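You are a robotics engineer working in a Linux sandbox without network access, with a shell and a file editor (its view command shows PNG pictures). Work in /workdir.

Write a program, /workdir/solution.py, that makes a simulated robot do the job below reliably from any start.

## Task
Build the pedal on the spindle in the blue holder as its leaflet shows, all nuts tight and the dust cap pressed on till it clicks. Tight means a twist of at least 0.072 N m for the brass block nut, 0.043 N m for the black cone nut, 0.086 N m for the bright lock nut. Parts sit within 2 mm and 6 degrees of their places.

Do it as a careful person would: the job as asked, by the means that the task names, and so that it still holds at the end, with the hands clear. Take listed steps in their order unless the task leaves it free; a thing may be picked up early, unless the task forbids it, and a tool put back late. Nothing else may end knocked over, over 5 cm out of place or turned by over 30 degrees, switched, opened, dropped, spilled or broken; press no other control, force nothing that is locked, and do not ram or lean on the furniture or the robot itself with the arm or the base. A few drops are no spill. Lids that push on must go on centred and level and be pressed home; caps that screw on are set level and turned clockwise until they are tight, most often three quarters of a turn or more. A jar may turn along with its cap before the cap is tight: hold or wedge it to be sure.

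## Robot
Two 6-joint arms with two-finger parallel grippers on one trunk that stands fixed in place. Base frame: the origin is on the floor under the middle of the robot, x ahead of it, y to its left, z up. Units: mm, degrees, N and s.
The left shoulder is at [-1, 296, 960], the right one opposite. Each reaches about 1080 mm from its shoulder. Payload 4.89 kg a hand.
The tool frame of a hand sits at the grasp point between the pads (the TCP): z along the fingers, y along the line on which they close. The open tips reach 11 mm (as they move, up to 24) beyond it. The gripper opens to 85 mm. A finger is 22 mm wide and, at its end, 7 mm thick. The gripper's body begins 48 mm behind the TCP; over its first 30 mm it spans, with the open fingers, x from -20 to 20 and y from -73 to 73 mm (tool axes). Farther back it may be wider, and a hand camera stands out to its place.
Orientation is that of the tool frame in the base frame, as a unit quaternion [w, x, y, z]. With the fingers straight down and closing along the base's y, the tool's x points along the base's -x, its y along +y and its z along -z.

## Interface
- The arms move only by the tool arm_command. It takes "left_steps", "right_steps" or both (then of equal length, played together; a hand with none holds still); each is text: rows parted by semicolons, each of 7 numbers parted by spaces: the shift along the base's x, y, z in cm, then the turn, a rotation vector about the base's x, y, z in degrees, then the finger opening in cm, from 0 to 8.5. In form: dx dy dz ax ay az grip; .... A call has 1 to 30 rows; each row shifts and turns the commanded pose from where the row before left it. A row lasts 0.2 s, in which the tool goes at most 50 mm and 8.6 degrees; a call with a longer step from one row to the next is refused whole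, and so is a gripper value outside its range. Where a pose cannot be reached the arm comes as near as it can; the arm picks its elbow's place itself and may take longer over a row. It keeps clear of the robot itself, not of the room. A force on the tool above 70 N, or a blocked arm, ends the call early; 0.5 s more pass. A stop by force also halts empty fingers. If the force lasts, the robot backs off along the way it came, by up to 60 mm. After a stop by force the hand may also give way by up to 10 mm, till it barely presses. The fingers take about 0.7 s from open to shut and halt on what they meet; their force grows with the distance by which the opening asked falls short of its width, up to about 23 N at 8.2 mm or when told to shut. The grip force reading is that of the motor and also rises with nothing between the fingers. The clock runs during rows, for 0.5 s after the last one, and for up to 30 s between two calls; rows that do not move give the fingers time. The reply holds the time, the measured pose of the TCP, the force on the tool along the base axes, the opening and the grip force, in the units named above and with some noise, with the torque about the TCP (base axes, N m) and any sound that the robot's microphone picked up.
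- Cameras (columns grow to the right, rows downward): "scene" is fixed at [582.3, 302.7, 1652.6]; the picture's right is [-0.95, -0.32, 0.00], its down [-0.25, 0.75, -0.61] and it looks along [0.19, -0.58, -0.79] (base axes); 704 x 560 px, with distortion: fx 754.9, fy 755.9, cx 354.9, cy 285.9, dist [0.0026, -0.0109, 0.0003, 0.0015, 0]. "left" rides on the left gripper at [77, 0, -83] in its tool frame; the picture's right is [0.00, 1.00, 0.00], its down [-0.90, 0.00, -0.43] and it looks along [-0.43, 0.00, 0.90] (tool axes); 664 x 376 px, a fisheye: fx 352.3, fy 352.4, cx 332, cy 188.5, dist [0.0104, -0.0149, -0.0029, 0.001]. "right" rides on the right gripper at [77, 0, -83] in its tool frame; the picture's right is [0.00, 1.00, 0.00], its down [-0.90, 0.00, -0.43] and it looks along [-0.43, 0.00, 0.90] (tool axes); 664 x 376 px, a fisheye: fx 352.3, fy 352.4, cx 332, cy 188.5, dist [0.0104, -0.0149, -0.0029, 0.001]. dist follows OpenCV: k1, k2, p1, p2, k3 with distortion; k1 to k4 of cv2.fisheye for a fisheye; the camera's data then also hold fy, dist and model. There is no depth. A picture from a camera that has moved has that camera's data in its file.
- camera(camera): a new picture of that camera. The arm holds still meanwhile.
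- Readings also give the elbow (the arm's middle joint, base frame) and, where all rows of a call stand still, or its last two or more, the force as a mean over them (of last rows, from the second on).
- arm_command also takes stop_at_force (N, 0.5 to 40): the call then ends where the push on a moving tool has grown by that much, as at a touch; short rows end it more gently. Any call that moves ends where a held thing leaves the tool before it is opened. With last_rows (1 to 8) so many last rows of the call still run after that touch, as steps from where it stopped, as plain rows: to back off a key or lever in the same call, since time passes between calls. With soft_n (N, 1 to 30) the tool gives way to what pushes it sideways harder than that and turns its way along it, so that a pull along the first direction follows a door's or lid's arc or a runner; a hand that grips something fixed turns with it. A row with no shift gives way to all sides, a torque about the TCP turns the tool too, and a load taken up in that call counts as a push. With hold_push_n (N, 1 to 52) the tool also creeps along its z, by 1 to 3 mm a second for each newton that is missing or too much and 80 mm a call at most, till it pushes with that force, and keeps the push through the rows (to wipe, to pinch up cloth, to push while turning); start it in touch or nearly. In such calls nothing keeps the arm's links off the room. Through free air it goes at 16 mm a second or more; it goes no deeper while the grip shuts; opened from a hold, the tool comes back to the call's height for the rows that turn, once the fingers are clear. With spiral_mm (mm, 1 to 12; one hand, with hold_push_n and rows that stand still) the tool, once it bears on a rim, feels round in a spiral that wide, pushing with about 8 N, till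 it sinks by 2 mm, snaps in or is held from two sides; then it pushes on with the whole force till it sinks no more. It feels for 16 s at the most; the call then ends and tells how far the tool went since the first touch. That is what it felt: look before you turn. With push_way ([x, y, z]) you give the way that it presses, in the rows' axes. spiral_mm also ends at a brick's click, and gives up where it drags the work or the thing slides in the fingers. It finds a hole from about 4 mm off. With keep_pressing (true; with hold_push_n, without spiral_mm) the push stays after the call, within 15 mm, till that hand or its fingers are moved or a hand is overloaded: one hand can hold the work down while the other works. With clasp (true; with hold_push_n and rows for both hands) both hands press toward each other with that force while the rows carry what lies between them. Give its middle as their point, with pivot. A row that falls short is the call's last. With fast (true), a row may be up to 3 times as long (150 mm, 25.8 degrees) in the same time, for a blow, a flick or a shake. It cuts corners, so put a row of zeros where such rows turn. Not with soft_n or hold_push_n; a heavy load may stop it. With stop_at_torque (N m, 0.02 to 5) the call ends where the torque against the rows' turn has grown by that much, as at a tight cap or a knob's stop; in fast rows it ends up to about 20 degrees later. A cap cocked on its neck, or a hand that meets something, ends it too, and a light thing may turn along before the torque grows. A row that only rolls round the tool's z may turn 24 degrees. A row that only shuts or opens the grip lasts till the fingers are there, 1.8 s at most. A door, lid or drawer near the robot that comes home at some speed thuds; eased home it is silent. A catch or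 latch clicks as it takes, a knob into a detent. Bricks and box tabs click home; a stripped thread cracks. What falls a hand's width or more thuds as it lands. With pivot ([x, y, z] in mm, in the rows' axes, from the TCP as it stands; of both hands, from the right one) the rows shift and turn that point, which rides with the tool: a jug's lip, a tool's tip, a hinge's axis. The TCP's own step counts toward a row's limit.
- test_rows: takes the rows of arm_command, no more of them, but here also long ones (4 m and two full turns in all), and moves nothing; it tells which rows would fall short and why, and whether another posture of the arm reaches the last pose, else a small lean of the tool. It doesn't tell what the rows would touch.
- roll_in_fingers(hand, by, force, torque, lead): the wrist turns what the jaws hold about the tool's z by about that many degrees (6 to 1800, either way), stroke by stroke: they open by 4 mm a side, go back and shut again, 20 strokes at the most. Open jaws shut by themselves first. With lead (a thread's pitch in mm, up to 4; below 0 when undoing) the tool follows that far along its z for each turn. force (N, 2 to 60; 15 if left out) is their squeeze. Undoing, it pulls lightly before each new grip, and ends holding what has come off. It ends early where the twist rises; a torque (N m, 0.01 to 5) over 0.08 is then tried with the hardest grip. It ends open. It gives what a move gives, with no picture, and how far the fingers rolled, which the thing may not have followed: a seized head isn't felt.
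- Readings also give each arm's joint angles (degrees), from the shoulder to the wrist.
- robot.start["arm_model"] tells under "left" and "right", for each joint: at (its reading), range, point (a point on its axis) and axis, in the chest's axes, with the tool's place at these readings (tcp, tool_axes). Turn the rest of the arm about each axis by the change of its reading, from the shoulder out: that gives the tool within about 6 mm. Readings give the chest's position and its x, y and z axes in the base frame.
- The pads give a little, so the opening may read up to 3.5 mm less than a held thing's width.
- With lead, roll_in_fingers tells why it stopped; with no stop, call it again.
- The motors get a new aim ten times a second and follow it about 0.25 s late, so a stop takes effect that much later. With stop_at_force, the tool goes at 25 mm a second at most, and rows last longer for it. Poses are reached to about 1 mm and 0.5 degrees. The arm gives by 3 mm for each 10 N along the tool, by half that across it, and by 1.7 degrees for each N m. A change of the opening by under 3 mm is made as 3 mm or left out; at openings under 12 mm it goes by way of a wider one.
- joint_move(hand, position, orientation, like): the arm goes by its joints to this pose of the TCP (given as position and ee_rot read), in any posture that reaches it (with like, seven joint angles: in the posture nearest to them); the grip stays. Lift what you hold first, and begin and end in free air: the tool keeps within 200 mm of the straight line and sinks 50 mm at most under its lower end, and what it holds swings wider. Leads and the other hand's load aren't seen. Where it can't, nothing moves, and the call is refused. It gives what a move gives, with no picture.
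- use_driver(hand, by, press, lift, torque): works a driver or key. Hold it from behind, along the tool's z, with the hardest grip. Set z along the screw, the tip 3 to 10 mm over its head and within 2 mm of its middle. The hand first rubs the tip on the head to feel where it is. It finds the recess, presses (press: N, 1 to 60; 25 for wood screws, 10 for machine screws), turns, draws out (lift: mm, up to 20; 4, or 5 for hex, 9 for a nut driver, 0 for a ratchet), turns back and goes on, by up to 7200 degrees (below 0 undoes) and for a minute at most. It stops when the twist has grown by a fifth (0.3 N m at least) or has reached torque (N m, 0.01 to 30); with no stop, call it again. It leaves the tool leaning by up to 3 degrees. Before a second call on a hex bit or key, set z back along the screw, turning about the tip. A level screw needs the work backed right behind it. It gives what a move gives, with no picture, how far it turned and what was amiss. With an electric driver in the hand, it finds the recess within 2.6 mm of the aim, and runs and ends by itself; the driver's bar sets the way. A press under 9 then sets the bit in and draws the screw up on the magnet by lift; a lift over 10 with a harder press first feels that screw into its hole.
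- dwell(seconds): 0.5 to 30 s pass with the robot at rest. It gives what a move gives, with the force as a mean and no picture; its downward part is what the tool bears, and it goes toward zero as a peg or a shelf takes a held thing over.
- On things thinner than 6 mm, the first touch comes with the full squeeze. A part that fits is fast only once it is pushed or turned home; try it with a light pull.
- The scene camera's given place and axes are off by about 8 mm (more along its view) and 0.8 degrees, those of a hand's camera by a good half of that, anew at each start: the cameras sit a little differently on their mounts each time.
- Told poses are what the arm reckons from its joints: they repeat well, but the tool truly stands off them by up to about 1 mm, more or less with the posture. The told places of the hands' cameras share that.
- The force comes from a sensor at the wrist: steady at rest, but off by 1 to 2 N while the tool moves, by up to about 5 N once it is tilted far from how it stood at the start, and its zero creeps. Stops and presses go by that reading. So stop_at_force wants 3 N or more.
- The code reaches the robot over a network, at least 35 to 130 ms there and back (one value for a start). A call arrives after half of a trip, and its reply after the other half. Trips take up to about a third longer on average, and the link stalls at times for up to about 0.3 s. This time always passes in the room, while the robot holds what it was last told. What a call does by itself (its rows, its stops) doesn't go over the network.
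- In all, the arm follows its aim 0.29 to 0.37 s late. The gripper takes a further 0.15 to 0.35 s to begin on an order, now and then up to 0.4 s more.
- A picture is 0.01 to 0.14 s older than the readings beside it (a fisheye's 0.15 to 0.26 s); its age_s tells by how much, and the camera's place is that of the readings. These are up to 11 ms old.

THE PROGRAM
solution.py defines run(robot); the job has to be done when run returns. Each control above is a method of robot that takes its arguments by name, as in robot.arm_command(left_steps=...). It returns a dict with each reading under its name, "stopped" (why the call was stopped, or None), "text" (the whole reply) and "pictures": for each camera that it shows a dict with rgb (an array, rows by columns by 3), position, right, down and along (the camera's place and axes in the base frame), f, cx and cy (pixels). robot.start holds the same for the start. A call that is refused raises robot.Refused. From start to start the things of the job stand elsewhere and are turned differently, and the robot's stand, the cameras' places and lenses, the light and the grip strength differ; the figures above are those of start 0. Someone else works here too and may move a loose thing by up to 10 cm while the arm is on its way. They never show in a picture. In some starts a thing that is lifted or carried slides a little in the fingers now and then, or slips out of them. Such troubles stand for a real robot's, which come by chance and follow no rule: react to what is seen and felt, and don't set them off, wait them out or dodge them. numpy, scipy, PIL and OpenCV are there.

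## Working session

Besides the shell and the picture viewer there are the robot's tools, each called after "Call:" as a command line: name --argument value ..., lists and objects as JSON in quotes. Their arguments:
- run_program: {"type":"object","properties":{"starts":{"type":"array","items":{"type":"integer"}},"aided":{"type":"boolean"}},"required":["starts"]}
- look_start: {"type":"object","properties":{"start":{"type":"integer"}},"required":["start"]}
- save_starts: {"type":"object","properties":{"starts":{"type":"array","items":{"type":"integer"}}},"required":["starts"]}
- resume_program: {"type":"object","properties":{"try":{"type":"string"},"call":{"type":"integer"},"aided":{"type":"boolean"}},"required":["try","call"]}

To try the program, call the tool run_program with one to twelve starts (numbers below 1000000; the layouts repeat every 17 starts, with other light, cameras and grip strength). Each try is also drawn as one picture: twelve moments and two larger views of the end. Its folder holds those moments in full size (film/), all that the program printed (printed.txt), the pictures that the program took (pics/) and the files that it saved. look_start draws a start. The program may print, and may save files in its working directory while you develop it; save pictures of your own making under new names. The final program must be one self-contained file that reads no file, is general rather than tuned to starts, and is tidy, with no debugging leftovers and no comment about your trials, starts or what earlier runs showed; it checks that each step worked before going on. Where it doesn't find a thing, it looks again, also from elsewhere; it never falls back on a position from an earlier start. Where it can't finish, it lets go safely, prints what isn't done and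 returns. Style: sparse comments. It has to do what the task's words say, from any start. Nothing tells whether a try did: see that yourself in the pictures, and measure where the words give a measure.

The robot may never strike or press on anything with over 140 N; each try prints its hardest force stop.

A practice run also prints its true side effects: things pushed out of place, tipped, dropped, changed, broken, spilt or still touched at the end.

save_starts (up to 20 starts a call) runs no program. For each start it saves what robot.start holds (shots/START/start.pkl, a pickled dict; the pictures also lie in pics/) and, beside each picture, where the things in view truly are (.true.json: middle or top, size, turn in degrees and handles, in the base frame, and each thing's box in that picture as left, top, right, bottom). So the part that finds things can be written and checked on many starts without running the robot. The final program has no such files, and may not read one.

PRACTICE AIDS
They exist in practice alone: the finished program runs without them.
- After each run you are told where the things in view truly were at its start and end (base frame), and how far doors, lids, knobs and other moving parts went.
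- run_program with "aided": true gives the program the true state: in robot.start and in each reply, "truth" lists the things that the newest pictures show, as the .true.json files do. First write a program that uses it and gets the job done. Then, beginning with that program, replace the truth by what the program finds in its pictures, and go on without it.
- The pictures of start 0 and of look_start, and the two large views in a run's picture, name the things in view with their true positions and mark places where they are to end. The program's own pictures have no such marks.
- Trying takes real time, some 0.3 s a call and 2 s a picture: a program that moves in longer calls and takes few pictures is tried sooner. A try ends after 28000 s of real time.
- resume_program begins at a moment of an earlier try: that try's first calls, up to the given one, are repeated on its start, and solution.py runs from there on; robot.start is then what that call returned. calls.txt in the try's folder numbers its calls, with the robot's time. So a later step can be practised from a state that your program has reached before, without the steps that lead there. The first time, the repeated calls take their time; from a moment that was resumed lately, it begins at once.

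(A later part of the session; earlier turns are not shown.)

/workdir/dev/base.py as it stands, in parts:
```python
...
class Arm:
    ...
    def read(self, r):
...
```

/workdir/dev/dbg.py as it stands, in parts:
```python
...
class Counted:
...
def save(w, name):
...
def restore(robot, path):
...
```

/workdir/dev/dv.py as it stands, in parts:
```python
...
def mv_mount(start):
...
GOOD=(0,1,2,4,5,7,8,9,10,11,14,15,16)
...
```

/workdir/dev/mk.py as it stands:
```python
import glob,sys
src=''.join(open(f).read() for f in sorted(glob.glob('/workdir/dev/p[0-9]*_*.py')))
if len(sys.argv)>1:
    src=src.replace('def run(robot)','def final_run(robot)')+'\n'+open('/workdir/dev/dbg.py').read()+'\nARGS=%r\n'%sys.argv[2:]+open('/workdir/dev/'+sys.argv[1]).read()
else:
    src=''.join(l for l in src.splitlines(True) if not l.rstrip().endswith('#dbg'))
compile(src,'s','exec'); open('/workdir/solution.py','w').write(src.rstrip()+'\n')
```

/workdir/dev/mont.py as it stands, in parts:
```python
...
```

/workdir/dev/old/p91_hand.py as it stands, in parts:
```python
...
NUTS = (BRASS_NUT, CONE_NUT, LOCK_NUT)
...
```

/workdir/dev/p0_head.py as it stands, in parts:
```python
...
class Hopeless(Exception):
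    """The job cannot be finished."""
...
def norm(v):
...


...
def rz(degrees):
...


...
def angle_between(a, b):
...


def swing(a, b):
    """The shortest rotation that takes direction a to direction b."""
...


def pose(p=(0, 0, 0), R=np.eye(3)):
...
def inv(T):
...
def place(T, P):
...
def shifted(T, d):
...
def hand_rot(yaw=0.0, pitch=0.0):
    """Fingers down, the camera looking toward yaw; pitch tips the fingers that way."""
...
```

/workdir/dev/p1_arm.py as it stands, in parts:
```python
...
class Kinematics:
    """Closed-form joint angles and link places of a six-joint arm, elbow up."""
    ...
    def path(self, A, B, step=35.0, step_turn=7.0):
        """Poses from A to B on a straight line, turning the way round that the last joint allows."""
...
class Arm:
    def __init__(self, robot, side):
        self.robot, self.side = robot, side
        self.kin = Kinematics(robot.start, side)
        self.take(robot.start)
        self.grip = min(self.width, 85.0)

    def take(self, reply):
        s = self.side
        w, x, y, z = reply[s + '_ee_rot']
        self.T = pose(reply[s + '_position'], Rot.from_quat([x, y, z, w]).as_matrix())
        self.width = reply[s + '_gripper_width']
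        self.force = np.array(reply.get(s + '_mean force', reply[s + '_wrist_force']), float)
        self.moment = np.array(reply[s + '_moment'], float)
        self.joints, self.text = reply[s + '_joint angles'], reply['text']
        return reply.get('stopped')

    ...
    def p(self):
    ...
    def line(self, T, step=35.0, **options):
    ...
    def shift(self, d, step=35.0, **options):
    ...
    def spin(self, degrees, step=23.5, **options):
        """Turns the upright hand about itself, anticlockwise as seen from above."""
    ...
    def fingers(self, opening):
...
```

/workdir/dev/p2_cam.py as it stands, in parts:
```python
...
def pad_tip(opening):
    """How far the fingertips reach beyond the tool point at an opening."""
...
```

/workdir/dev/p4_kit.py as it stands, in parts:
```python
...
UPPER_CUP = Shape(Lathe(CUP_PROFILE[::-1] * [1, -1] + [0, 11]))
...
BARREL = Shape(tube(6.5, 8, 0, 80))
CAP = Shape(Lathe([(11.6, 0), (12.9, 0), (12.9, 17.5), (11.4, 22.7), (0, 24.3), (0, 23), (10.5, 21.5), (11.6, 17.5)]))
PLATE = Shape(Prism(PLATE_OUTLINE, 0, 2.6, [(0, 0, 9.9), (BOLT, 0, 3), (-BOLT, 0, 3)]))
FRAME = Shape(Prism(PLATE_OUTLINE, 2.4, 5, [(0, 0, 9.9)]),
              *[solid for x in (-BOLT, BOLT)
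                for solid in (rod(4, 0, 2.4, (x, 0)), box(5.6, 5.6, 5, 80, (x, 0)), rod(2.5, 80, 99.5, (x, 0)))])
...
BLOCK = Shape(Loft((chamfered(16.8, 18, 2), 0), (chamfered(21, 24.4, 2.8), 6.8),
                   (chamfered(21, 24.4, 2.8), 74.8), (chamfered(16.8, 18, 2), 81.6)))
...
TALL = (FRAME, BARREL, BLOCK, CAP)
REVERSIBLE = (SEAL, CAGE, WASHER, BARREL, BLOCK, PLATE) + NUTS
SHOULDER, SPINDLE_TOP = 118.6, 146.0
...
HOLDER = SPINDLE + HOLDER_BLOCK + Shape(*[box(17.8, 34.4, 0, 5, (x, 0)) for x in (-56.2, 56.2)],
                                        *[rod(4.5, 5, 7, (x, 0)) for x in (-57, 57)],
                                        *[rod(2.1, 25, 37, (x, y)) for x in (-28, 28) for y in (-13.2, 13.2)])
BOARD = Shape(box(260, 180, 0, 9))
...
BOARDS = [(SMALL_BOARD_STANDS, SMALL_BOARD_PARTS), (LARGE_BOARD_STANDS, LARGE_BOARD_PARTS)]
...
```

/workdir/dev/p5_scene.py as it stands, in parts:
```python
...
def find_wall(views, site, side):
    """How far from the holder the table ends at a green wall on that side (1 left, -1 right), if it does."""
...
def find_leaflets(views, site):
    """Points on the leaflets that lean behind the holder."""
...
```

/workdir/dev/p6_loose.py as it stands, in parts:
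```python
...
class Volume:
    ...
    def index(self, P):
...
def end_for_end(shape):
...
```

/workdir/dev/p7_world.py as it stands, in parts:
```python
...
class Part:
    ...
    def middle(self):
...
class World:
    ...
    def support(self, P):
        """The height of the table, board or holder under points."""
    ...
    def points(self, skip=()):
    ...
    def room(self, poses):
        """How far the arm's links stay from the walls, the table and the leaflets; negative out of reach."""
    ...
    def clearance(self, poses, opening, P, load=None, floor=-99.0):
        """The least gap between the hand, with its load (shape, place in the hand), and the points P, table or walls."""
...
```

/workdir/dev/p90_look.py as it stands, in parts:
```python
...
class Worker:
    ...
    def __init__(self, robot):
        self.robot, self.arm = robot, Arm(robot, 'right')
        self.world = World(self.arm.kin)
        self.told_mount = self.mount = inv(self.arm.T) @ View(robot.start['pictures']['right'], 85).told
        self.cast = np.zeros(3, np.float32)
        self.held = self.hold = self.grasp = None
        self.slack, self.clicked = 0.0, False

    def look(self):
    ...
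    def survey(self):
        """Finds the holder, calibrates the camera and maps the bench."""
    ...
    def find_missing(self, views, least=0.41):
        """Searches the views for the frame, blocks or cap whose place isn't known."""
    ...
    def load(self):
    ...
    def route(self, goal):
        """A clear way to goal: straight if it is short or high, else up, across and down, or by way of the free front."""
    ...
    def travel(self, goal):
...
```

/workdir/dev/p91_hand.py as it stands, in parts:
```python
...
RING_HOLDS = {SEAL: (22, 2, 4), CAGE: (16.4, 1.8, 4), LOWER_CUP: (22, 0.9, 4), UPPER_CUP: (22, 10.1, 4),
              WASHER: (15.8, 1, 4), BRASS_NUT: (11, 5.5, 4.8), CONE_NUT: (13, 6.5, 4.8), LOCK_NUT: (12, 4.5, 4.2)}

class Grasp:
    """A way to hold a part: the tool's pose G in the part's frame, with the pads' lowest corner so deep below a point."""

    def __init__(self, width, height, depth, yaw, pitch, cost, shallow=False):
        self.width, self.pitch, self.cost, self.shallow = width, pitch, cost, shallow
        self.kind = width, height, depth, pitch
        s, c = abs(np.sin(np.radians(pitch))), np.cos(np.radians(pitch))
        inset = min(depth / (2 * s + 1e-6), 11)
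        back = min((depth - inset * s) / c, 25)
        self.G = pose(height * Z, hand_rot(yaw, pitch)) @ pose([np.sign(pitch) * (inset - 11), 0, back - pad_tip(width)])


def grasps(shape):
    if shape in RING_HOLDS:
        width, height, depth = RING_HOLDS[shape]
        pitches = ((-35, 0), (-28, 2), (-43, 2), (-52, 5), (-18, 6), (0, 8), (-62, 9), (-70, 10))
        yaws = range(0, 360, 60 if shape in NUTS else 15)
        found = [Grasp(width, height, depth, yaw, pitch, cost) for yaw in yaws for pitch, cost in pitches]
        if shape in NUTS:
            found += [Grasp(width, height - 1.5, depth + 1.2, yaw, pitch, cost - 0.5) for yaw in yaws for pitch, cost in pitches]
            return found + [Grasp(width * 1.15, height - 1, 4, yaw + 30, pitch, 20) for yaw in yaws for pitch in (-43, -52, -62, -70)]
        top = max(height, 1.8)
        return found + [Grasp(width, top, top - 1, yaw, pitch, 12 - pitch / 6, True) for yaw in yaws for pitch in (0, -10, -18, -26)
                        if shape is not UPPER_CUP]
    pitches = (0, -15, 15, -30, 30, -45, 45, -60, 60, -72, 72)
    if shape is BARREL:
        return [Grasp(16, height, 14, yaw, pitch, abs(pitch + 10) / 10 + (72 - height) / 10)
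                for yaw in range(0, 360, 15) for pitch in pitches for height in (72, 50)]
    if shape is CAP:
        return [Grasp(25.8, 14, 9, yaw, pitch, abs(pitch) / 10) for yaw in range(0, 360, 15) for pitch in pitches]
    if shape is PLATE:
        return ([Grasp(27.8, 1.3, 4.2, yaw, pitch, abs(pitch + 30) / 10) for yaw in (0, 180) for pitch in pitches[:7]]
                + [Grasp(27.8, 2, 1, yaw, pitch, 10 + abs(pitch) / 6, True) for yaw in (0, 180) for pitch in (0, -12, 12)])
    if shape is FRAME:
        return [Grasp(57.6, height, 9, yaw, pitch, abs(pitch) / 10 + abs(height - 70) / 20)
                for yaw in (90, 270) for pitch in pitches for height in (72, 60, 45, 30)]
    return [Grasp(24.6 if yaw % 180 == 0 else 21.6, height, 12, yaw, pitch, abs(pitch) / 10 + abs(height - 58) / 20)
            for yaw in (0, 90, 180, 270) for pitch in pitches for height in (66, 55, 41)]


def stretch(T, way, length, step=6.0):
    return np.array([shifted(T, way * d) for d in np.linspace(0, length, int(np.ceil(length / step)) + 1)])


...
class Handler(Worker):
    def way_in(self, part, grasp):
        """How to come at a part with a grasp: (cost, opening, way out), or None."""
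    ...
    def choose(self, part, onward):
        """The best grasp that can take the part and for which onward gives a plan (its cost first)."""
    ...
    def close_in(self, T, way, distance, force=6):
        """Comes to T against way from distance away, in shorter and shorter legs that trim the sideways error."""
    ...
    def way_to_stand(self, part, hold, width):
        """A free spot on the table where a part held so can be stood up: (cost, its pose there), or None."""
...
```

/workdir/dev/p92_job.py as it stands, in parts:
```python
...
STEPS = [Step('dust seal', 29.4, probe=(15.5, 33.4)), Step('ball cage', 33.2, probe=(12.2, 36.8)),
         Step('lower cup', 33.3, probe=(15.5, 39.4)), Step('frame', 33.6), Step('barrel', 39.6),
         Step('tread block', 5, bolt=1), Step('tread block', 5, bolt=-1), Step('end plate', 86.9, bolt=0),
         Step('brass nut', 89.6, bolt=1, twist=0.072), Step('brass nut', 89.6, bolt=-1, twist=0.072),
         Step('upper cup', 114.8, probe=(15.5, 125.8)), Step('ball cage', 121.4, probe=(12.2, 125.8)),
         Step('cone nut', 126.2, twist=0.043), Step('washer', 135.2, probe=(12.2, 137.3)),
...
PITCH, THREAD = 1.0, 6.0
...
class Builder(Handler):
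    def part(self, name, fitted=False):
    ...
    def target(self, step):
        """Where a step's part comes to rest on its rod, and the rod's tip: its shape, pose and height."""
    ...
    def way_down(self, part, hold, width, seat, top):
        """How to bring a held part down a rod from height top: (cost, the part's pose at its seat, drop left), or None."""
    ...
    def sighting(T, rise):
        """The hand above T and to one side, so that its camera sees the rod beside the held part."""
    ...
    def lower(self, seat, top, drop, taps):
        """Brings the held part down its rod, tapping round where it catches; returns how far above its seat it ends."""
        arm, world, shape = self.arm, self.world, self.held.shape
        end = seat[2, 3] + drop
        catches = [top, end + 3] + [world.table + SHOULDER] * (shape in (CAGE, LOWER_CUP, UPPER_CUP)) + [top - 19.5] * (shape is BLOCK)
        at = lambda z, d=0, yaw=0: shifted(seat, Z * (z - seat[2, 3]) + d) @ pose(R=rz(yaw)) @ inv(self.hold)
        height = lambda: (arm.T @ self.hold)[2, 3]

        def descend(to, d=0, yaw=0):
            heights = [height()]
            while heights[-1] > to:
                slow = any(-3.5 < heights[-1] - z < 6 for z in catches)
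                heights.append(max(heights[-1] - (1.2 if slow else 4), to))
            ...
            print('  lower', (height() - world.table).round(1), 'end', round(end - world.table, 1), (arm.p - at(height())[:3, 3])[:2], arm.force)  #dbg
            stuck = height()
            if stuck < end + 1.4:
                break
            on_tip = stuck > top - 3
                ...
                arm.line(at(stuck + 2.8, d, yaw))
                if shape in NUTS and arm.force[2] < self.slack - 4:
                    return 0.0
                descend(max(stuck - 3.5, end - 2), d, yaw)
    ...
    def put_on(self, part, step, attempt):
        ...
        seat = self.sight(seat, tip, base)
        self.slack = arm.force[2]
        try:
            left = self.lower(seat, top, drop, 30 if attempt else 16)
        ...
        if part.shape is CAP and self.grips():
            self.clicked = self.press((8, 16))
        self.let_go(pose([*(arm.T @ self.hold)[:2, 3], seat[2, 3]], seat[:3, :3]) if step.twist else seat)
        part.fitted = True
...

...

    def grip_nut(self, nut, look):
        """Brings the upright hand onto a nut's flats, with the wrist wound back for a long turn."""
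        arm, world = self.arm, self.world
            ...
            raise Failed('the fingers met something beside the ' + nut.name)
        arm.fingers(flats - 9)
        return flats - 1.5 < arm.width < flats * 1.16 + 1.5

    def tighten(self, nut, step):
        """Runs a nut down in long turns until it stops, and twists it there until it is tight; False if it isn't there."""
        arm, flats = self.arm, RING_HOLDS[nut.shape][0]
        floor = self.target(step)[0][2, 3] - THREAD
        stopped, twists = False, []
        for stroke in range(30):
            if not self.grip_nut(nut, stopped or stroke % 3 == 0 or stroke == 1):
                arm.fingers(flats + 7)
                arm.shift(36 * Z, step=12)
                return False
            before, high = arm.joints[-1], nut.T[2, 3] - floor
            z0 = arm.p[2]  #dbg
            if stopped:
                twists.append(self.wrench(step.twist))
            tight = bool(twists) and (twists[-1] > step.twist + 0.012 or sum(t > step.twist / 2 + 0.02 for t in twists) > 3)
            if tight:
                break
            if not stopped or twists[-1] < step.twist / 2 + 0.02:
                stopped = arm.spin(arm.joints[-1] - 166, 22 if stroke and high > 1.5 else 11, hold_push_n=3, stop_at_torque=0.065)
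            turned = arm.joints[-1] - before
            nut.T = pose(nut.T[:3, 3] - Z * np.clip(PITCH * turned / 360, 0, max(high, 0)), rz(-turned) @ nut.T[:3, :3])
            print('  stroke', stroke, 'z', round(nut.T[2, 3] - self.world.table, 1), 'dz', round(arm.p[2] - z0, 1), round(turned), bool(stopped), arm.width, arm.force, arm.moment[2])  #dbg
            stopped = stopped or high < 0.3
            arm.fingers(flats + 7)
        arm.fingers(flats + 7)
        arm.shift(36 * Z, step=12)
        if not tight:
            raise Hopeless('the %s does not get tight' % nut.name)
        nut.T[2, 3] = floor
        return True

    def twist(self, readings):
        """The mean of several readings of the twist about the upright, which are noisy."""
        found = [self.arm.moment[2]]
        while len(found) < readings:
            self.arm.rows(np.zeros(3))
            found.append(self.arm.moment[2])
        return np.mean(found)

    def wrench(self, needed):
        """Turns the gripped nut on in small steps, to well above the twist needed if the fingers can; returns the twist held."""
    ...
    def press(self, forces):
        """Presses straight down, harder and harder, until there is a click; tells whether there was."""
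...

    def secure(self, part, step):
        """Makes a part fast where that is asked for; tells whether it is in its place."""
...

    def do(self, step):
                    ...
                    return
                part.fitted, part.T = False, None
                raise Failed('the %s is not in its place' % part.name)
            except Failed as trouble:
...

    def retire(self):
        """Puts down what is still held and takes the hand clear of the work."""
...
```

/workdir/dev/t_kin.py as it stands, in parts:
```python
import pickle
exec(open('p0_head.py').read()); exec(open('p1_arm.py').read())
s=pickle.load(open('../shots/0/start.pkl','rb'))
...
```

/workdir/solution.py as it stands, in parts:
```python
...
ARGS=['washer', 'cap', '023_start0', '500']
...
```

View /workdir/runs/025_start0/film.png

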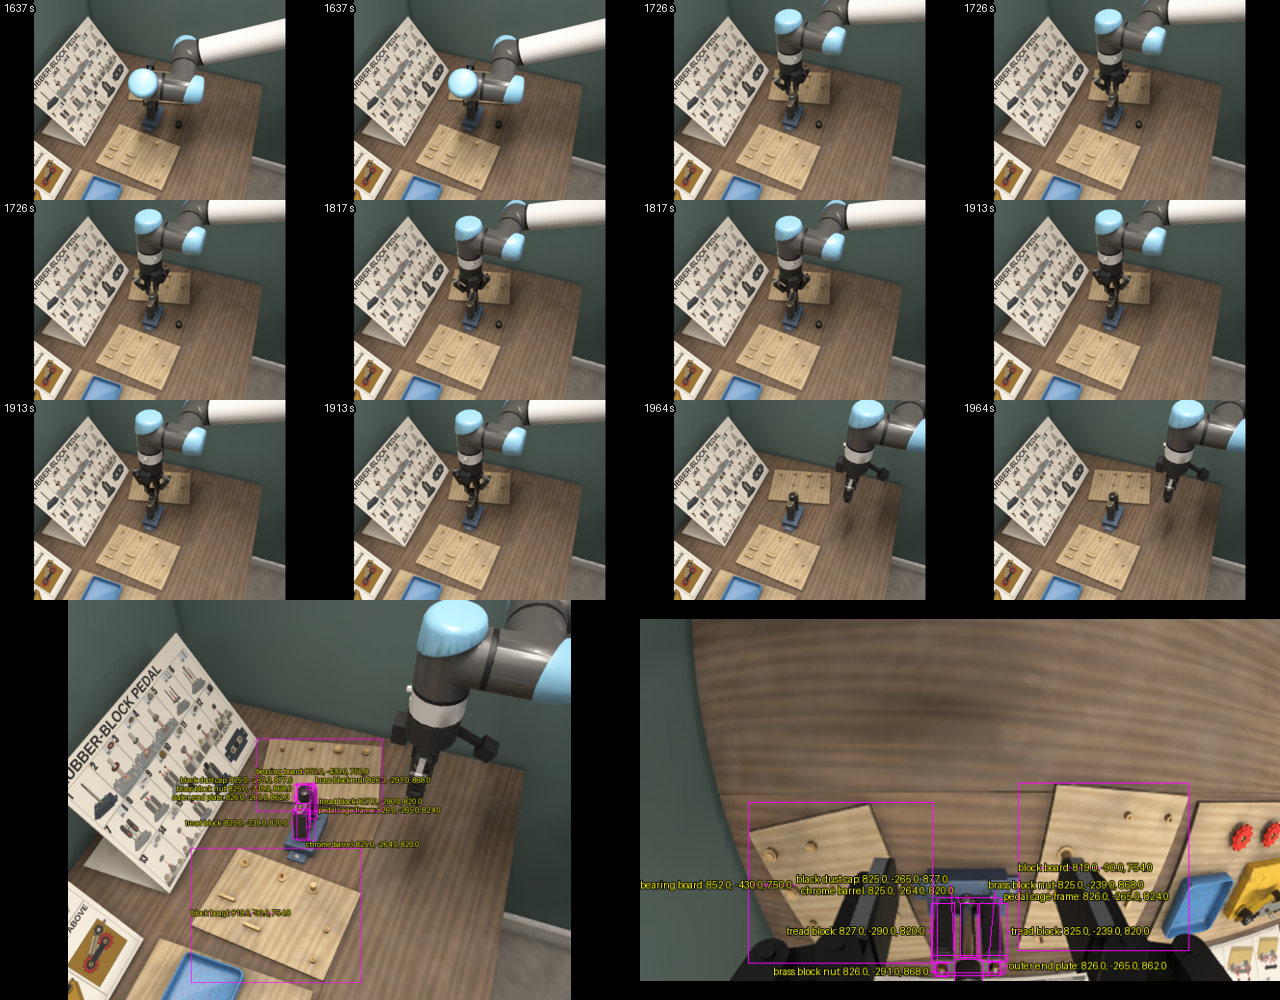

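```bash
cd /workdir
cd dev && cat > x4.py <<'E'
def run(robot):
    robot=Counted(robot,limit=400)
    w=restore(robot,'/workdir/runs/025_start0/ck_lock.pkl'); arm=w.arm; world=w.world
    nut=w.part('lock nut',True)
    for k in range(7):
        w.grip_nut(nut,True); j=arm.joints[-1]
        zero=w.twist(3); print('zero',round(zero,3),robot.last['right_grasp_force'])
        if k==5:
            r=robot.roll_in_fingers(hand='right',by=40,force=60,torque=0.2,lead=1); arm.take(r); arm.grip=arm.width
            print([l for l in r['text'].splitlines() if not l.startswith(('left','chest'))])
        else:
            if k%2: arm.fingers(0); print(robot.last['right_grasp_force'])
            rows=[]
            for i in range(6):
                arm.spin(-5); a=arm.moment[2]-zero
                arm.rows(np.zeros((4,3))); rows.append('%.2f/%.2f(%.1f)'%(a,arm.moment[2]-zero,arm.width))
            robot.dwell(seconds=4); print(' '.join(rows),'after dwell %.2f'%(robot.last['right_moment'][2]-zero))
            nut.T=pose(nut.T[:3,3],rz(-(arm.joints[-1]-j)/2)@nut.T[:3,:3]); print('assumed',(arm.joints[-1]-j)/2)
        arm.fingers(19)
    w.grip_nut(nut,True); arm.fingers(19); arm.shift(40*Z)
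E
python mk.py x4.py
```

```text
(no output)
```

Call:
resume_program --try "025_start0" --call 1221

```text
start 0: the program ran to its end; ended at 2103 s after 160 calls; force stops 0; side effects: none; picture: runs/026_start0/film.png
truly, at the start (base frame, mm): dust seal middle [774.0, -515.0, 759.0], turned -77.0 degrees; ball cage middle [760.0, -451.0, 759.0], turned -77.0 degrees; ball cage middle [867.0, -360.0, 759.0], turned -77.0 degrees; pedal cup middle [836.0, -500.0, 762.0], turned -77.0 degrees; pedal cup middle [821.0, -437.0, 758.0], turned -77.0 degrees; pedal cage frame middle [932.0, -219.0, 790.0], turned -145.0 degrees; chrome barrel middle [769.0, -149.0, 792.0], turned -94.0 degrees; tread block middle [992.0, -8.0, 781.0], turned -93.0 degrees; tread block middle [989.0, -118.0, 762.0], turned -5.0 degrees; outer end plate middle [846.0, -57.0, 759.0], turned -94.0 degrees; spindle washer middle [896.0, -486.0, 758.0], turned -77.0 degrees; brass block nut middle [724.0, -18.0, 761.0], turned -94.0 degrees; brass block nut middle [719.0, -78.0, 761.0], turned -94.0 degrees; black cone nut middle [881.0, -423.0, 761.0], turned -77.0 degrees; bright lock nut middle [957.0, -462.0, 760.0], turned -77.0 degrees; black dust cap middle [717.0, -261.0, 752.0], turned -77.0 degrees
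truly, at the end (base frame, mm): ball cage middle [826.0, -264.0, 863.0], turned 180.0 degrees; pedal cup middle [826.0, -265.0, 860.0], turned -78.0 degrees; pedal cage frame middle [826.0, -265.0, 824.0], turned 91.0 degrees; chrome barrel middle [825.0, -264.0, 820.0], turned -87.0 degrees; tread block middle [825.0, -239.0, 820.0], turned 91.0 degrees; tread block middle [827.0, -290.0, 820.0], turned -89.0 degrees; outer end plate middle [826.0, -265.0, 862.0], turned 91.0 degrees; spindle washer middle [825.0, -265.0, 876.0], turned -97.0 degrees; brass block nut middle [826.0, -291.0, 868.0], turned -105.0 degrees; brass block nut middle [825.0, -239.0, 868.0], turned -98.0 degrees; black cone nut middle [825.0, -265.0, 871.0], turned -90.0 degrees; bright lock nut middle [825.0, -265.0, 880.0], turned -121.0 degrees; black dust cap middle [717.0, -261.0, 752.0], turned -77.0 degrees; bearing board middle [852.0, -430.0, 750.0], turned -77.0 degrees; block board middle [819.0, -90.0, 754.0], turned -94.0 degrees; pedal leaflet middle [1119.0, -265.0, 873.0], turned -90.0 degrees
   nut [0.06 0.03 0.32] -17.4 0.7
zero -0.06 18.0
0.14/0.06(12.4) 0.14/0.05(12.8) 0.12/0.05(13.3) 0.11/0.04(13.3) 0.10/0.04(13.6) 0.08/0.04(13.6) after dwell 0.02
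assumed 14.850000000000001
   nut [-0.22 -0.35 -0.47] 9.5 0.65
zero -0.04 18.4
17.8
0.10/0.06(12.1) 0.09/0.05(12.4) 0.12/0.07(12.4) 0.10/0.06(12.4) 0.11/0.06(12.4) 0.10/0.05(12.8) after dwell 0.05
assumed 14.950000000000003
   nut [0.09 0.12 0.41] -9.2 0.55
zero -0.057 18.2
0.15/0.07(12.4) 0.15/0.06(12.8) 0.12/0.04(13.3) 0.12/0.05(13.6) 0.08/0.04(13.6) 0.06/0.04(13.6) after dwell 0.02
assumed 14.799999999999997
   nut [0.13 0.07 0.25] 10.7 0.75
zero -0.043 18.1
17.5
0.12/0.06(12.4) 0.10/0.03(12.8) 0.11/0.03(13.3) 0.09/0.02(13.6) 0.08/0.03(13.6) 0.06/0.02(13.6) after dwell 0.01
assumed 15.0
   nut [0.28 0.13 0.34] 12.3 0.66
zero -0.05 17.7
0.16/0.08(12.4) 0.14/0.04(12.8) 0.13/0.05(13.3) 0.12/0.04(13.6) 0.11/0.06(13.6) 0.09/0.04(13.6) after dwell 0.02
assumed 14.849999999999994
   nut [-0.29 -0.12  0.14] 11.9 0.68
zero -0.067 17.7
  !! 1348 ['fingers rolled: 40.0', 'strokes: 1']
['clock: 2059.5', 'right_position: [825.0, -264.8, 902.5]', 'right_ee_rot: [0.001, -0.668, 0.744, 0.002]', 'right_wrist_force: [0.5, 0.1, -0.2]', 'right_mean force: [0.42, 0.23, -0.27]', 'right_moment: [-0.05, 0.09, -0.07]', 'right_gripper_width: 19.6', 'right_grasp_force: 0.1', 'right_joint angles: [1.5, 44.1, 0.0, 63.8, 107.9, 89.7, -82.3]', 'right_elbow: [355.8, -405.1, 1265.1]', 'fingers rolled: 40.0', 'strokes: 1']
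   nut [ 0.1   0.07 -0.36] -1.3 0.72
zero -0.07 18.5
0.16/0.09(12.4) 0.18/0.08(12.8) 0.15/0.06(13.3) 0.15/0.06(13.6) 0.11/0.07(13.6) 0.09/0.04(13.6) after dwell 0.02
assumed 14.949999999999996
   nut [-0.07 -0.3  -0.55] 11.3 0.75
```

```bash
cd /workdir/dev && python - <<'E'
def sub(f,a,b,n=1):
    s=open(f).read(); assert a in s,(f,a); open(f,'w').write(s.replace(a,b) if n==0 else s.replace(a,b,n))
s=open('p92_job.py').read()
i=s.index("        arm.fingers(flats - 9)\n        return flats - 1.5"); j=s.index("    def secure(")
s=s[:i]+'''
    def tighten(self, nut, step):
        """Runs a nut down in long turns until it stops, and twists it there until it is tight; False if it isn't there."""
        arm, flats = self.arm, RING_HOLDS[nut.shape][0]
        floor = self.target(step)[0][2, 3] - THREAD
        stopped, firm, twists = False, 0, []
        for stroke in range(32):
            self.reach_nut(nut, stopped or stroke % 3 == 0 or stroke == 1)
            zero = self.resting_twist() if stopped else 0
            arm.fingers(flats - 9)
            there = flats - 1.5 < arm.width < flats * 1.16 + 1.5
            before, high = arm.joints[-1], nut.T[2, 3] - floor
            z0 = arm.p[2]  #dbg
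            twist, cammed = self.wrench(zero, 2.1 * step.twist) if there and stopped else (0, False)
            if twist > step.twist + 0.025:
                firm += 1 + cammed + 3 * (twist > 2.1 * step.twist)
            if twist > 0.055:
                twists.append(twist)
            elif there:
                speed = 8 if high < 1.3 else 22 if stroke else 11
                stopped = arm.spin(arm.joints[-1] - 166, speed, hold_push_n=3, stop_at_torque=0.065)
            turned = arm.joints[-1] - before
            nut.T = pose(nut.T[:3, 3] - Z * np.clip(PITCH * turned / 360, 0, max(high, 0)), rz(-turned * (not cammed)) @ nut.T[:3, :3])
            print('  stroke', stroke, 'z', round(nut.T[2, 3] - self.world.table, 1), 'dz', round(arm.p[2] - z0, 1), round(turned), bool(stopped), arm.width, arm.force, arm.moment[2])  #dbg
            stopped = bool(stopped) or high < 0.3
            arm.fingers(flats + 7)
            if not there or firm >= 4 or len(twists) > 6:
                break
        arm.shift(36 * Z, step=12)
        if there and not twists:
            raise Hopeless('the %s does not get tight' % nut.name)
        if there and (max(twists) < step.twist + 0.02 or high > 2):
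            print('The %s may not be home: it held %.3f N m, %.1f mm above its place' % (nut.name, max(twists), high))
        nut.T[2, 3] = floor
        return there

    def resting_twist(self):
        readings = []
        for _ in range(3):
            self.arm.rows(np.zeros(3))
            readings.append(self.arm.moment[2])
        return np.mean(readings)

    def wrench(self, zero, goal):
        """Turns the gripped nut on in small steps; returns the twist reached, and whether its corners forced the fingers apart."""
        arm, twists, narrowest = self.arm, [0.0], self.arm.width
        for _ in range(7):
            arm.spin(-3.5)
            twists.append(arm.moment[2] - zero)
            narrowest = min(narrowest, arm.width)
            cammed = arm.width > narrowest + 1
            if cammed or np.mean(twists[-2:]) > goal or len(twists) > 4 and max(twists) < 0.04:
                break
        print('  twist', np.round(twists[1:], 3), round(zero, 3), narrowest, arm.width)  #dbg
        return np.convolve(twists, [0.5, 0.5]).max(), cammed

    def press_cap(self, cap):
        """Presses the cap with the shut fingertips, harder and harder, until it is heard to click or has sunk home."""
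        arm = self.arm
        arm.fingers(0)
        T = pose(cap.T[:3, 3] + Z * (CAP.size[2] + pad_tip(0)), hand_rot(90))
        self.travel(shifted(T, 20 * Z))
        touched = not self.close_in(shifted(T, -4 * Z), Z, 24, 3)
        print('  touch', touched, arm.p - T[:3, 3])  #dbg
        for force in (8, 18, 30, 42, 52, 52):
            if touched and not (arm.clicked and force > 18):
                arm.rows(np.zeros((8, 3)), hold_push_n=force)
                print('  press', force, arm.p - T[:3, 3], arm.force)  #dbg
        sunk = arm.p[2] < T[2, 3] - 0.3
        arm.shift(40 * Z, step=10)
        return touched and (arm.clicked or sunk)

'''+s[j:]
open('p92_job.py','w').write(s)
sub('p92_job.py','def grip_nut(self, nut, look):\n        """Brings the upright hand onto a nut\'s flats,','def reach_nut(self, nut, look):\n        """Brings the upright hand astride a nut\'s flats,')
sub('p92_job.py',"""            self.clicked = self.press((8, 16))
""","""            arm.rows(np.zeros((6, 3)), hold_push_n=8, push_way=[0, 0, -1])
""")
sub('p92_job.py',"""        self.slack = arm.force[2]
""","""        arm.clicked = False
""")
sub('p92_job.py',"arm.force[2] < self.slack - 4","arm.force[2] < slack - 4")
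sub('p92_job.py',"        end = seat[2, 3] + drop\n","        end, slack = seat[2, 3] + drop, arm.force[2]\n")
sub('p92_job.py',"""                part.fitted, part.T = False, None
""","""                part.fitted, part.doubtful = False, True
                if part.shape is not CAP:
                    part.T = None
""")
sub('p90_look.py',"        self.slack, self.clicked = 0.0, False\n","")
sub('p1_arm.py',"        self.kin = Kinematics(robot.start, side)\n","        self.kin, self.clicked = Kinematics(robot.start, side), False\n")
sub('p1_arm.py',"self.joints, self.text = reply[s + '_joint angles'], reply['text']","""self.joints = reply[s + '_joint angles']
        heard = ' '.join(line for line in reply['text'].splitlines() if line.startswith('heard'))
        self.clicked |= 'snap' in heard or 'click' in heard""")
E
cat > x3.py <<'E'
NAMES='seal cage cup frame barrel block1 block2 plate nut1 nut2 cup2 cage2 cone washer lock cap'.split()
def run(robot):
    robot=Counted(robot,limit=int(ARGS[3]) if len(ARGS)>3 else 2600); first,last=ARGS[:2]; n='survey'; t0=time.process_time()
    try:
        if first=='start':
            w=Builder(robot); w.survey(); save(w,'survey'); first='survey'
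        else:
            w=restore(robot,glob.glob('/workdir/runs/%s*/ck_%s.pkl'%(ARGS[2],first))[0]); w.__class__=Builder; w.arm.clicked=False
        names=['survey']+NAMES
        for n,step in list(zip(NAMES,STEPS))[names.index(first):names.index(last)]:
            print('==',n); w.do(step); save(w,n)
        msg='DONE'
    except (Failed,Hopeless,robot.Refused) as e:
        msg='STOPPED at %s: %r'%(n,e)
    if last=='cap': w.retire()
    print('.\n'*30+msg,'cpu',round(time.process_time()-t0),'real',round(time.time()-robot.t0))
E
cat t_loose.py; ls cache | tr '\n' ' '; cat p5_scene.py | sed -n 60,102p
```

```text
from dv import *
def near(s,name,sh,T):
    c=place(T,sh.middle); t=min([t for t in truth(s) if name in t['name']],key=lambda t: norm(c-t['centre']))
    d=c-t['centre']
    return ('OK%s %d/%d y%d'%(d.round().astype(int),angle_between(T[:3,2],Z),t['tilt'],wrap(bearing(T[:,0])-t['yaw'],180)) if norm(d)<25 else 'F%s'%(c-h).round().astype(int))
for s in map(int,sys.argv[1:] or GOOD):
    V,told,M=mv_mount(s); site,K=known_of(s); t0=time.time(); h=site[:3,3]
    L=find_leaflets(V,site); behind=np.vstack([L+site[:3,0]*d for d in np.arange(0,120,4)])
    print(s)
    for cue,jobs in ((grey_cue,((BLOCK,'tread',block_guesses,4),(CAP,'cap',cap_guesses,3))),(thin_cue,((FRAME,'frame',frame_guesses,3),))):
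        vol=Volume(V[3:],cue,9 if cue is thin_cue else 21,h+[-390,-310,0],h+[260,330,106])
        vol.erase(behind[behind[:,2]<h[2]+110],2); vol.erase(np.vstack([place(T,sh.skin) for sh,T in K]))
        for sh,name,f,n in jobs:
            G=f(vol,n); t1=time.time(); R=[best_fit(sh,g,V,3,4) for g in G]
            print('  ',name,' | '.join('%.2f %s'%(sc,near(s,name,sh,T)) for T,sc in R)); t0=time.time()
            for T,sc in sorted(R,key=lambda r:-r[1])[:2 if sh is BLOCK else 1]:
                K.append((sh,T)); vol.erase(place(T,sh.skin),3)
mv0.pkl mv1.pkl mv10.pkl mv11.pkl mv12.pkl mv13.pkl mv14.pkl mv15.pkl mv16.pkl mv2.pkl mv3.pkl mv4.pkl mv5.pkl mv6.pkl mv7.pkl mv8.pkl mv9.pkl site0.pkl site1.pkl site10.pkl site11.pkl site14.pkl site15.pkl site16.pkl site2.pkl site4.pkl site5.pkl site6.pkl site7.pkl site8.pkl site9.pkl     places = []
    for _, T in sorted(peaks, key=lambda peak: -peak[0]):
        if norm(T[:3, 3] - site[:3, 3]) < 380 and all(norm(T[:3, 3] - other[:3, 3]) > 170 for other in places):
            places.append(T)
    options = [T @ pose(R=rz(yaw)) for T in places[:3] for yaw in (0, 180)]
    found = []
    for stands, parts in BOARDS:
        spots = np.array([place(at, shape.middle) for _, shape, at in parts])
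        ring = np.column_stack([arc(24, 0, 315, 8), np.zeros(8)])
        patch = np.column_stack([arc(4, 0, 300, 6), np.zeros(6)])
        marks = [np.nan_to_num(abs(mosaic(views, place(T, spots[:, None] + patch))[..., :2]
                                   - np.median(mosaic(views, place(T, spots[:, None] + ring)), 1)[:, None, :2])).sum(-1).mean(1)
                 for T in options]
        quality = [np.minimum(mark, 0.3).mean() for mark in marks]
        if not options or max(quality) < 0.15:
            return None
        T = options[int(np.argmax(quality))]
        T, score = fit(BOARD, T, nearest_views(views, T[:3, 3], 8), upright_freedom(4, 1, 2), spacing=8)
        found.append((stands, parts, shifted(T, Z * (site[2, 3] - T[2, 3]))))
    return found


def find_wall(views, site, side):
    """How far from the holder the table ends at a green wall on that side (1 left, -1 right), if it does."""
    out = np.arange(100, 600, 2.0)
    colour = np.nan_to_num(mosaic(views, level_grid(site, np.arange(-150, 150, 10), side * out)))
    wood = np.median(colour[..., 1], 0) > 0.15
    green = ndimage.binary_opening(~wood & (np.median(colour[..., 2], 0) > 0.05), iterations=10)
    return out[wood & (out < out[green].min())].max() if green.any() and wood.any() else None


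def find_leaflets(views, site):
    """Points on the leaflets that lean behind the holder."""
    ahead, across = np.arange(100, 330, 2.0), np.arange(-400, 600, 5.0)
    colour = np.nan_to_num(mosaic(views, level_grid(site, ahead, across)))
    white = (abs(colour[..., 1] - 0.03) < 0.1) & (colour[..., 0] > np.median(colour[:20, :, 0]) - 0.05) & (colour[..., 2] < 0.04)
    white = ndimage.binary_opening(white, np.ones((3, 9)))
    foot = ndimage.grey_opening(np.where(white.any(0), ahead[white.argmax(0)], 999), 13)
    feet = np.column_stack([foot, across, 0 * foot])[foot < foot.min() + 45]
    slope = np.arange(0, 330, 5.0)[:, None] * (turn(Y * LEAFLET_LEAN) @ Z)
    return place(site, feet[:, None] + slope).reshape(-1, 3) if white.any() else np.zeros((0, 3))
```

```bash
cd /workdir/dev && cat > t_plan.py <<'E'
from dv import *
import builtins
show=lambda *a,**k: None
def scene(s):
    fn=f'/workdir/dev/cache/world{s}.pkl'
    class R: start=pickle.load(open(f'/workdir/shots/{s}/start.pkl','rb'))
    w=Builder(R()); world=w.world
    V,told,M=mv_mount(s); site,B=pickle.load(open(f'/workdir/dev/cache/site{s}.pkl','rb')); w.mount=M
    holder=site@pose(R=rz(90)); world.holder,world.site,world.table=holder,site,site[2,3]; world.fixed.append((HOLDER,holder))
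    for side in (-1,1):
        edge=find_wall(V,site,side)
        if edge is not None:
            inward=-side*site[:3,1]; world.walls.append((inward,inward@site[:3,3]-edge))
    world.leaflets=find_leaflets(V,site); world.leaflet_tree=cKDTree(world.leaflets)
    for (stands,parts),T in zip(BOARDS,B):
        world.boards.append(T); world.fixed+=[(BOARD,T),(stands,T)]; world.parts+=[Part(n,sh,T@at) for n,sh,at in parts]
    loose=[Part('frame',FRAME,None),Part('tread block',BLOCK,None),Part('tread block',BLOCK,None),Part('dust cap',CAP,None)]
    world.parts+=loose
    if os.path.exists(fn):
        for p,T in zip(loose,pickle.load(open(fn,'rb'))): p.T=T
    else:
        w.find_missing(V[3:]); pickle.dump([p.T for p in loose],open(fn,'wb'))
    for p in loose:
        if p.shape in REVERSIBLE and p.T[2,2]<0: p.T=p.T@end_for_end(p.shape)
        if p.T[2,2]>.99: p.T=pose([*p.middle[:2],world.support(p.T[:3,3])],swing(p.T[:3,2],Z)@p.T[:3,:3])
    return w
if __name__=='__main__':
  for s in map(int,sys.argv[1:] or GOOD):
    P=builtins.print; builtins.print=lambda *a,**k: None
    w=scene(s); world,arm=w.world,w.arm; arm.T=world.site@pose([0,0,185],hand_rot(0)); out=[]; t0=time.time()
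    def go(T,opening):
        arm.grip=arm.width=opening; ok=w.route(T) is not None; arm.T=T
        return '' if ok else '!ROUTE'
    for step in STEPS:
        part=w.part(step.name); seat,tip,base,top=w.target(step); txt=step.name.split()[-1]
        if part.shape in (FRAME,BLOCK,CAP): txt+='/%d'%angle_between(part.T[:3,2],Z)
        onward=lambda hold,width: w.way_down(part,hold,width,seat,top)
        for k in range(3):
            plan=w.choose(part,lambda g: onward(inv(g.G),g.width) if g.cost<20 else None); direct=bool(plan)
            plan=plan or w.choose(part,lambda g: w.way_to_stand(part,inv(g.G),g.width))
            if not plan: txt+=' !NONE'; break
            g,opening,way=plan; txt+=' p%d'%g.pitch+go(shifted(part.T@g.G,45*way),opening)
            arm.T=shifted(part.T@g.G,60*Z); w.held,w.hold,w.grasp=part,inv(g.G),g
            if direct:
                _,seat,drop=onward(w.hold,g.width); txt+=(' d%d'%drop if drop else '')+go(w.sighting(seat@g.G,world.table+SPINDLE_TOP+10-seat[2,3]),g.width)
                arm.T=shifted(seat@g.G,drop*Z-40*(seat@g.G)[:3,2]); break
            up=w.way_to_stand(part,w.hold,g.width)[1]; txt+=' stand'+go(shifted(up,25*Z)@g.G,g.width); part.T=up; w.held=None
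            arm.T=shifted(up@g.G,-40*(up@g.G)[:3,2])
        w.held=None; part.T=shifted(seat,-THREAD*Z*bool(step.twist)); part.fitted=True
        if ' p-35'!=txt[-5:]: out.append(txt)
    builtins.print=P; print(s,'%.0fs'%(time.time()-t0),' | '.join(out),flush=True)
E
(timeout 560 python t_plan.py 0 1 2 4 5 7 8 > /tmp/a.txt 2>&1 &  timeout 560 python t_plan.py 9 10 11 14 15 16 > /tmp/b.txt 2>&1; wait); cat /tmp/a.txt /tmp/b.txt
```

```text
0 40s seal p-35 d3 | cage p-35 d4 | cup p-35 d5 | frame/0 p0 | barrel p-15 | block/73 p60 stand p0 | block/0 p-45 stand p0 | plate p-30 | cup p-35 d4 | cage p-43 d8 | cap/0 p0
1 45s seal p-35 d3 | cage p-35 d4 | cup p-35 d5 | frame/0 p0 | barrel p-15 | block/0 p0 | block/87 !NONE | plate p-30 | cup p-35 d4 | cage p-35 d8 | cap/0 p0
2 56s seal p-35 d3 | cage p-35 d4 | cup p-35 d5 | frame/0 p0 | barrel p-15 | block/0 p15 | block/0 p-60 | plate p-30 | cup p-35 d4 | cage p-35 d8 | cap/0 p0
4 36s seal p-35 d3 | cage p-35 d4 | cup p-35 d5 | frame/91 !NONE | barrel p-15 | block/0 p0 | block/0 p0 | plate p-30 | cup p-35 d4 | cage p-35 d8 | cap/0 p0
5 40s seal p-35 d3 | cage p-35 d4 | cup p-35 d5 | frame/69 p60 | barrel p-15 | block/0 p0 | block/89 !NONE | plate p-30 | cup p-35 d4 | cage p-35 d8 | cap/0 p0
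7 35s seal p-35 d3 | cage p-35 d4 | cup p-35 d5 | frame/0 p0 | barrel p-15 | block/0 p0 | block/0 p0 | plate p-30 | cup p-35 d4 | cage p-35 d8 | cap/0 p0
8 41s seal p-35 d3 | cage p-35 d4 | cup p-35 d5 | frame/89 !NONE | barrel p-15 | block/89 !NONE | block/0 p0 | plate p-30 | cup p-35 d4 | cage p-35 d8 | cap/0 p0
9 43s seal p-35 d3 | cage p-35 d4 | cup p-35 d5 | frame/0 p0 | barrel p-15 | block/0 p0 | block/0 p0 | plate p-30 | cup p-35 d4 | cage p-35 d8 | cap/0 p0
10 36s seal p-35 d3 | cage p-35 d4 | cup p-35 d5 | frame/0 p0 | barrel p-15 | block/0 p-30 | block/0 p0 | plate p-30 | cup p-35 d4 | cage p-35 d8 | cap/0 p15
11 41s seal p-35 d3 | cage p-35 d4 | cup p-35 d5 | frame/0 p0 | barrel p-15 | block/0 p0 | block/0 p0 | plate p-30 | cup p-35 d4 | cage p-35 d8 | cap/0 p15
14 43s seal p-35 d3 | cage p-35 d4 | cup p-35 d5 | frame/94 !NONE | barrel p-15 | block/89 !NONE | block/0 p0 | plate p-30 | cup p-35 d4 | cage p-35 d8 | cap/0 p0
15 29s seal p-35 d3 | cage p-35 d4 | cup p-35 d5 | frame/0 p0 | barrel p-15 | block/39 !NONE | block/0 p0 | plate p-30 | cup p-35 d4 | cage p-35 d8 | cap/89 !NONE
16 42s seal p-35 d3 | cage p-35 d4 | cup p-35 d5 | frame/98 !NONE | barrel p-15 | block/0 p0 | block/0 p0 | plate p-30 | cup p-35 d4 | cage p-35 d8 | cap/0 p0
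```

```bash
cd /workdir/dev && python - <<'E'
s=open('p91_hand.py').read()
i=s.index("class Grasp:"); j=s.index("def stretch(")
s=s[:i]+'''class Grasp:
    """A way to hold a part: the tool's pose G in the part's frame.

    The pads' leading corner lies so deep beyond a point of the part's axis: along it, or across it for a part that lies."""

    def __init__(self, width, height, depth, yaw, pitch, cost, shallow=False, across=False):
        self.width, self.pitch, self.cost, self.shallow = width, pitch, cost, shallow
        self.kind = width, height, depth, pitch
        slant = np.radians(90 - abs(pitch) if across else abs(pitch))
        inset = min(depth / (2 * np.sin(slant) + 1e-6), 11)
        back = min((depth - inset * np.sin(slant)) / np.cos(slant), 25)
        edge = np.sign(pitch) * (-1 if across else 1)
        self.G = pose(height * Z, hand_rot(yaw, pitch)) @ pose([edge * (inset - 11), 0, back - pad_tip(width)])


def ring_grasps(shape):
    width, height, depth = RING_HOLDS[shape]
    pitches = ((-35, 0), (-28, 2), (-43, 2), (-52, 5), (-18, 6), (0, 8), (-62, 9), (-70, 10))
    yaws = range(0, 360, 60 if shape in NUTS else 15)
    found = [Grasp(width, height, depth, yaw, pitch, cost) for yaw in yaws for pitch, cost in pitches]
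    if shape in NUTS:
        found += [Grasp(width, height - 1.5, depth + 1.2, yaw, pitch, cost - 0.5) for yaw in yaws for pitch, cost in pitches]
        found += [Grasp(width * 1.15, shape.size[2] / 2, 4, yaw + 30, pitch, 20, across=True) for yaw in yaws for pitch in (-43, -52, -62, -70)]
    elif shape is not UPPER_CUP:
        top = max(height, 1.8)
        found += [Grasp(width, top, top - 1, yaw, pitch, 12 - pitch / 6, shallow=True) for yaw in yaws for pitch in (0, -10, -18, -26)]
    return found


def grasps(shape):
    if shape in RING_HOLDS:
        return ring_grasps(shape)
    pitches = (0, -15, 15, -30, 30, -45, 45, -60, 60, -72, 72)
    if shape is PLATE:
        return ([Grasp(27.8, 1.3, 4.2, yaw, pitch, abs(pitch + 30) / 10) for yaw in (0, 180) for pitch in pitches[:7]]
                + [Grasp(27.8, 2, 1, yaw, pitch, 10 + abs(pitch) / 6, shallow=True) for yaw in (0, 180) for pitch in (0, -12, 12)])
    sides, heights, depth, lying_depths = {
        BARREL: ([(16, yaw) for yaw in range(0, 360, 15)], (72, 50), 14, (6.5,)),
        CAP: ([(25.8, yaw) for yaw in range(0, 360, 15)], (14, 11), 9, (10, 7)),
        FRAME: ([(57.6, 90), (57.6, 270)], (70, 60, 45, 30), 9, (9, 7, 5.5, 4, 2.8)),
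        BLOCK: ([(24.6, 0), (21.6, 90), (24.6, 180), (21.6, 270)], (58, 66, 41), 12, (10.5, 8.5, 6))}[shape]
    found = []
    for (width, yaw), height, pitch in itertools.product(sides, heights, pitches):
        cost = abs(pitch + 10 * (shape is BARREL)) / 10 + abs(height - heights[0]) / 15
        found.append(Grasp(width, height, depth, yaw, pitch, cost))
        found += [Grasp(width, height, d, yaw, pitch, cost + 0.5 + 6 / d, across=True) for d in lying_depths if abs(pitch) > 40]
    return found


'''+s[j:]
open('p91_hand.py','w').write(s)
s=open('t_plan.py').read()
s=s.replace("txt+=' p%d'%g.pitch","txt+=' p%d'%g.pitch+(str(g.kind[1:3]) if abs(g.pitch)>43 else '')").replace("if ' p-35'!=txt[-5:]: out","if part.shape in TALL and txt[-4:]!='0 p0' and txt!='barrel p-15' or '!' in txt: out")
open('t_plan.py','w').write(s)
E
(timeout 560 python t_plan.py 0 1 2 4 5 8 > /tmp/a.txt 2>&1 &  timeout 560 python t_plan.py 10 14 15 16 > /tmp/b.txt 2>&1; wait); cat /tmp/a.txt /tmp/b.txt
```

```text
0 51s block/73 p-60(66, 6) d6 | block/0 p-45(58, 12) stand p0
1 47s block/87 !NONE
2 66s block/0 p15 | block/0 p-60(58, 8.5)
4 39s frame/91 p45(45, 2.8)
5 43s frame/69 p60(60, 9) | block/89 !NONE
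8 50s frame/89 !NONE | block/89 p-45(41, 8.5) stand p0
10 34s block/0 p-30 | cap/0 p15
14 48s frame/94 p45(60, 2.8) | block/89 p45(66, 6) d2
15 42s block/39 p72(66, 6) d6 | cap/89 !NONE
16 43s frame/98 p72(60, 2.8)
```

```bash
cd /workdir/dev && cat > t_why.py <<'E'
from t_plan import *
import collections
for s,name,k in ((1,'tread block',1),(5,'tread block',1),(8,'frame',0),(15,'dust cap',0),(4,'frame',0),(14,'frame',0),(16,'frame',0)):
    P=builtins.print; builtins.print=lambda *a,**k: None
    w=scene(s); world=w.world; builtins.print=P
    part=[p for p in world.parts if p.name==name][k]
    loc=place(inv(world.site),part.middle); sk=place(part.T,part.shape.skin)
    print(s,name,'site xyz',loc.round(),'axis',(world.site[:3,:3].T@part.T[:3,2]).round(2),'x',(world.site[:3,:3].T@part.T[:3,0]).round(2),'lowest',(sk[:,2]-world.support(sk)).min().round(1),'walls',[(round(i@part.middle-o)) for i,o in world.walls],'leaflet',norm(world.leaflets-part.middle).min().round())
    why=collections.Counter(); start=part.T; others=world.points([part]); others=others[norm(others-part.middle)<330]
    for part.T in [start]+[start@end_for_end(part.shape)]*(part.shape in REVERSIBLE):
      for g in grasps(part.shape):
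        T=part.T@g.G
        if T[2,2]>-.3 or abs(T[2,1])>.6: continue
        if world.room(T)<0: why['room']+=1
        elif world.clearance(T,g.width,others[:0])<.3: why['table/wall']+=1
        elif world.clearance(T,g.width,others)<.3: why['things']+=1
        elif not w.way_in(part,g): why['way']+=1
        elif not w.way_to_stand(part,inv(g.G),g.width): why['stand']+=1
        else: why['ok']+=1
    print('   ',dict(why))
E
timeout 560 python t_why.py
```

```text
1 tread block site xyz [53.  1. 14.] axis [-0.03 -1.    0.04] x [ 0.08 -0.05 -1.  ] lowest 1.2 walls [319] leaflet 149.0
    {'room': 28, 'table/wall': 38, 'things': 96}
5 tread block site xyz [-75.  70.  11.] axis [-0.99  0.15  0.01] x [ 0.01 -0.01  1.  ] lowest -0.4 walls [388] leaflet 277.0
    {'room': 45, 'table/wall': 57, 'things': 42, 'way': 12}
8 frame site xyz [-46.  64.  23.] axis [ 0.79 -0.61  0.02] x [-0.61 -0.78  0.16] lowest -0.8 walls [382] leaflet 234.0
    {'things': 140, 'table/wall': 12}
15 dust cap site xyz [59. 63. 12.] axis [-0.07 -1.    0.02] x [ 1.   -0.07  0.  ] lowest -1.3 walls [381] leaflet 134.0
    {'room': 50, 'table/wall': 126, 'things': 16, 'stand': 8}
4 frame site xyz [-29. 123.  12.] axis [ 0.05  1.   -0.02] x [ 1.   -0.05 -0.01] lowest -0.9 walls [441] leaflet 217.0
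    {'table/wall': 32, 'things': 112, 'ok': 8}
14 frame site xyz [-125.  -15.   10.] axis [ 0.95 -0.3  -0.08] x [-0.31 -0.94 -0.17] lowest -0.7 walls [303] leaflet 316.0
    {'table/wall': 60, 'ok': 9, 'stand': 7, 'room': 76}
16 frame site xyz [148.  91.  11.] axis [-0.15 -0.98 -0.14] x [-0.99  0.14  0.07] lowest -0.9 walls [409] leaflet 55.0
    {'table/wall': 84, 'things': 67, 'stand': 1}
```

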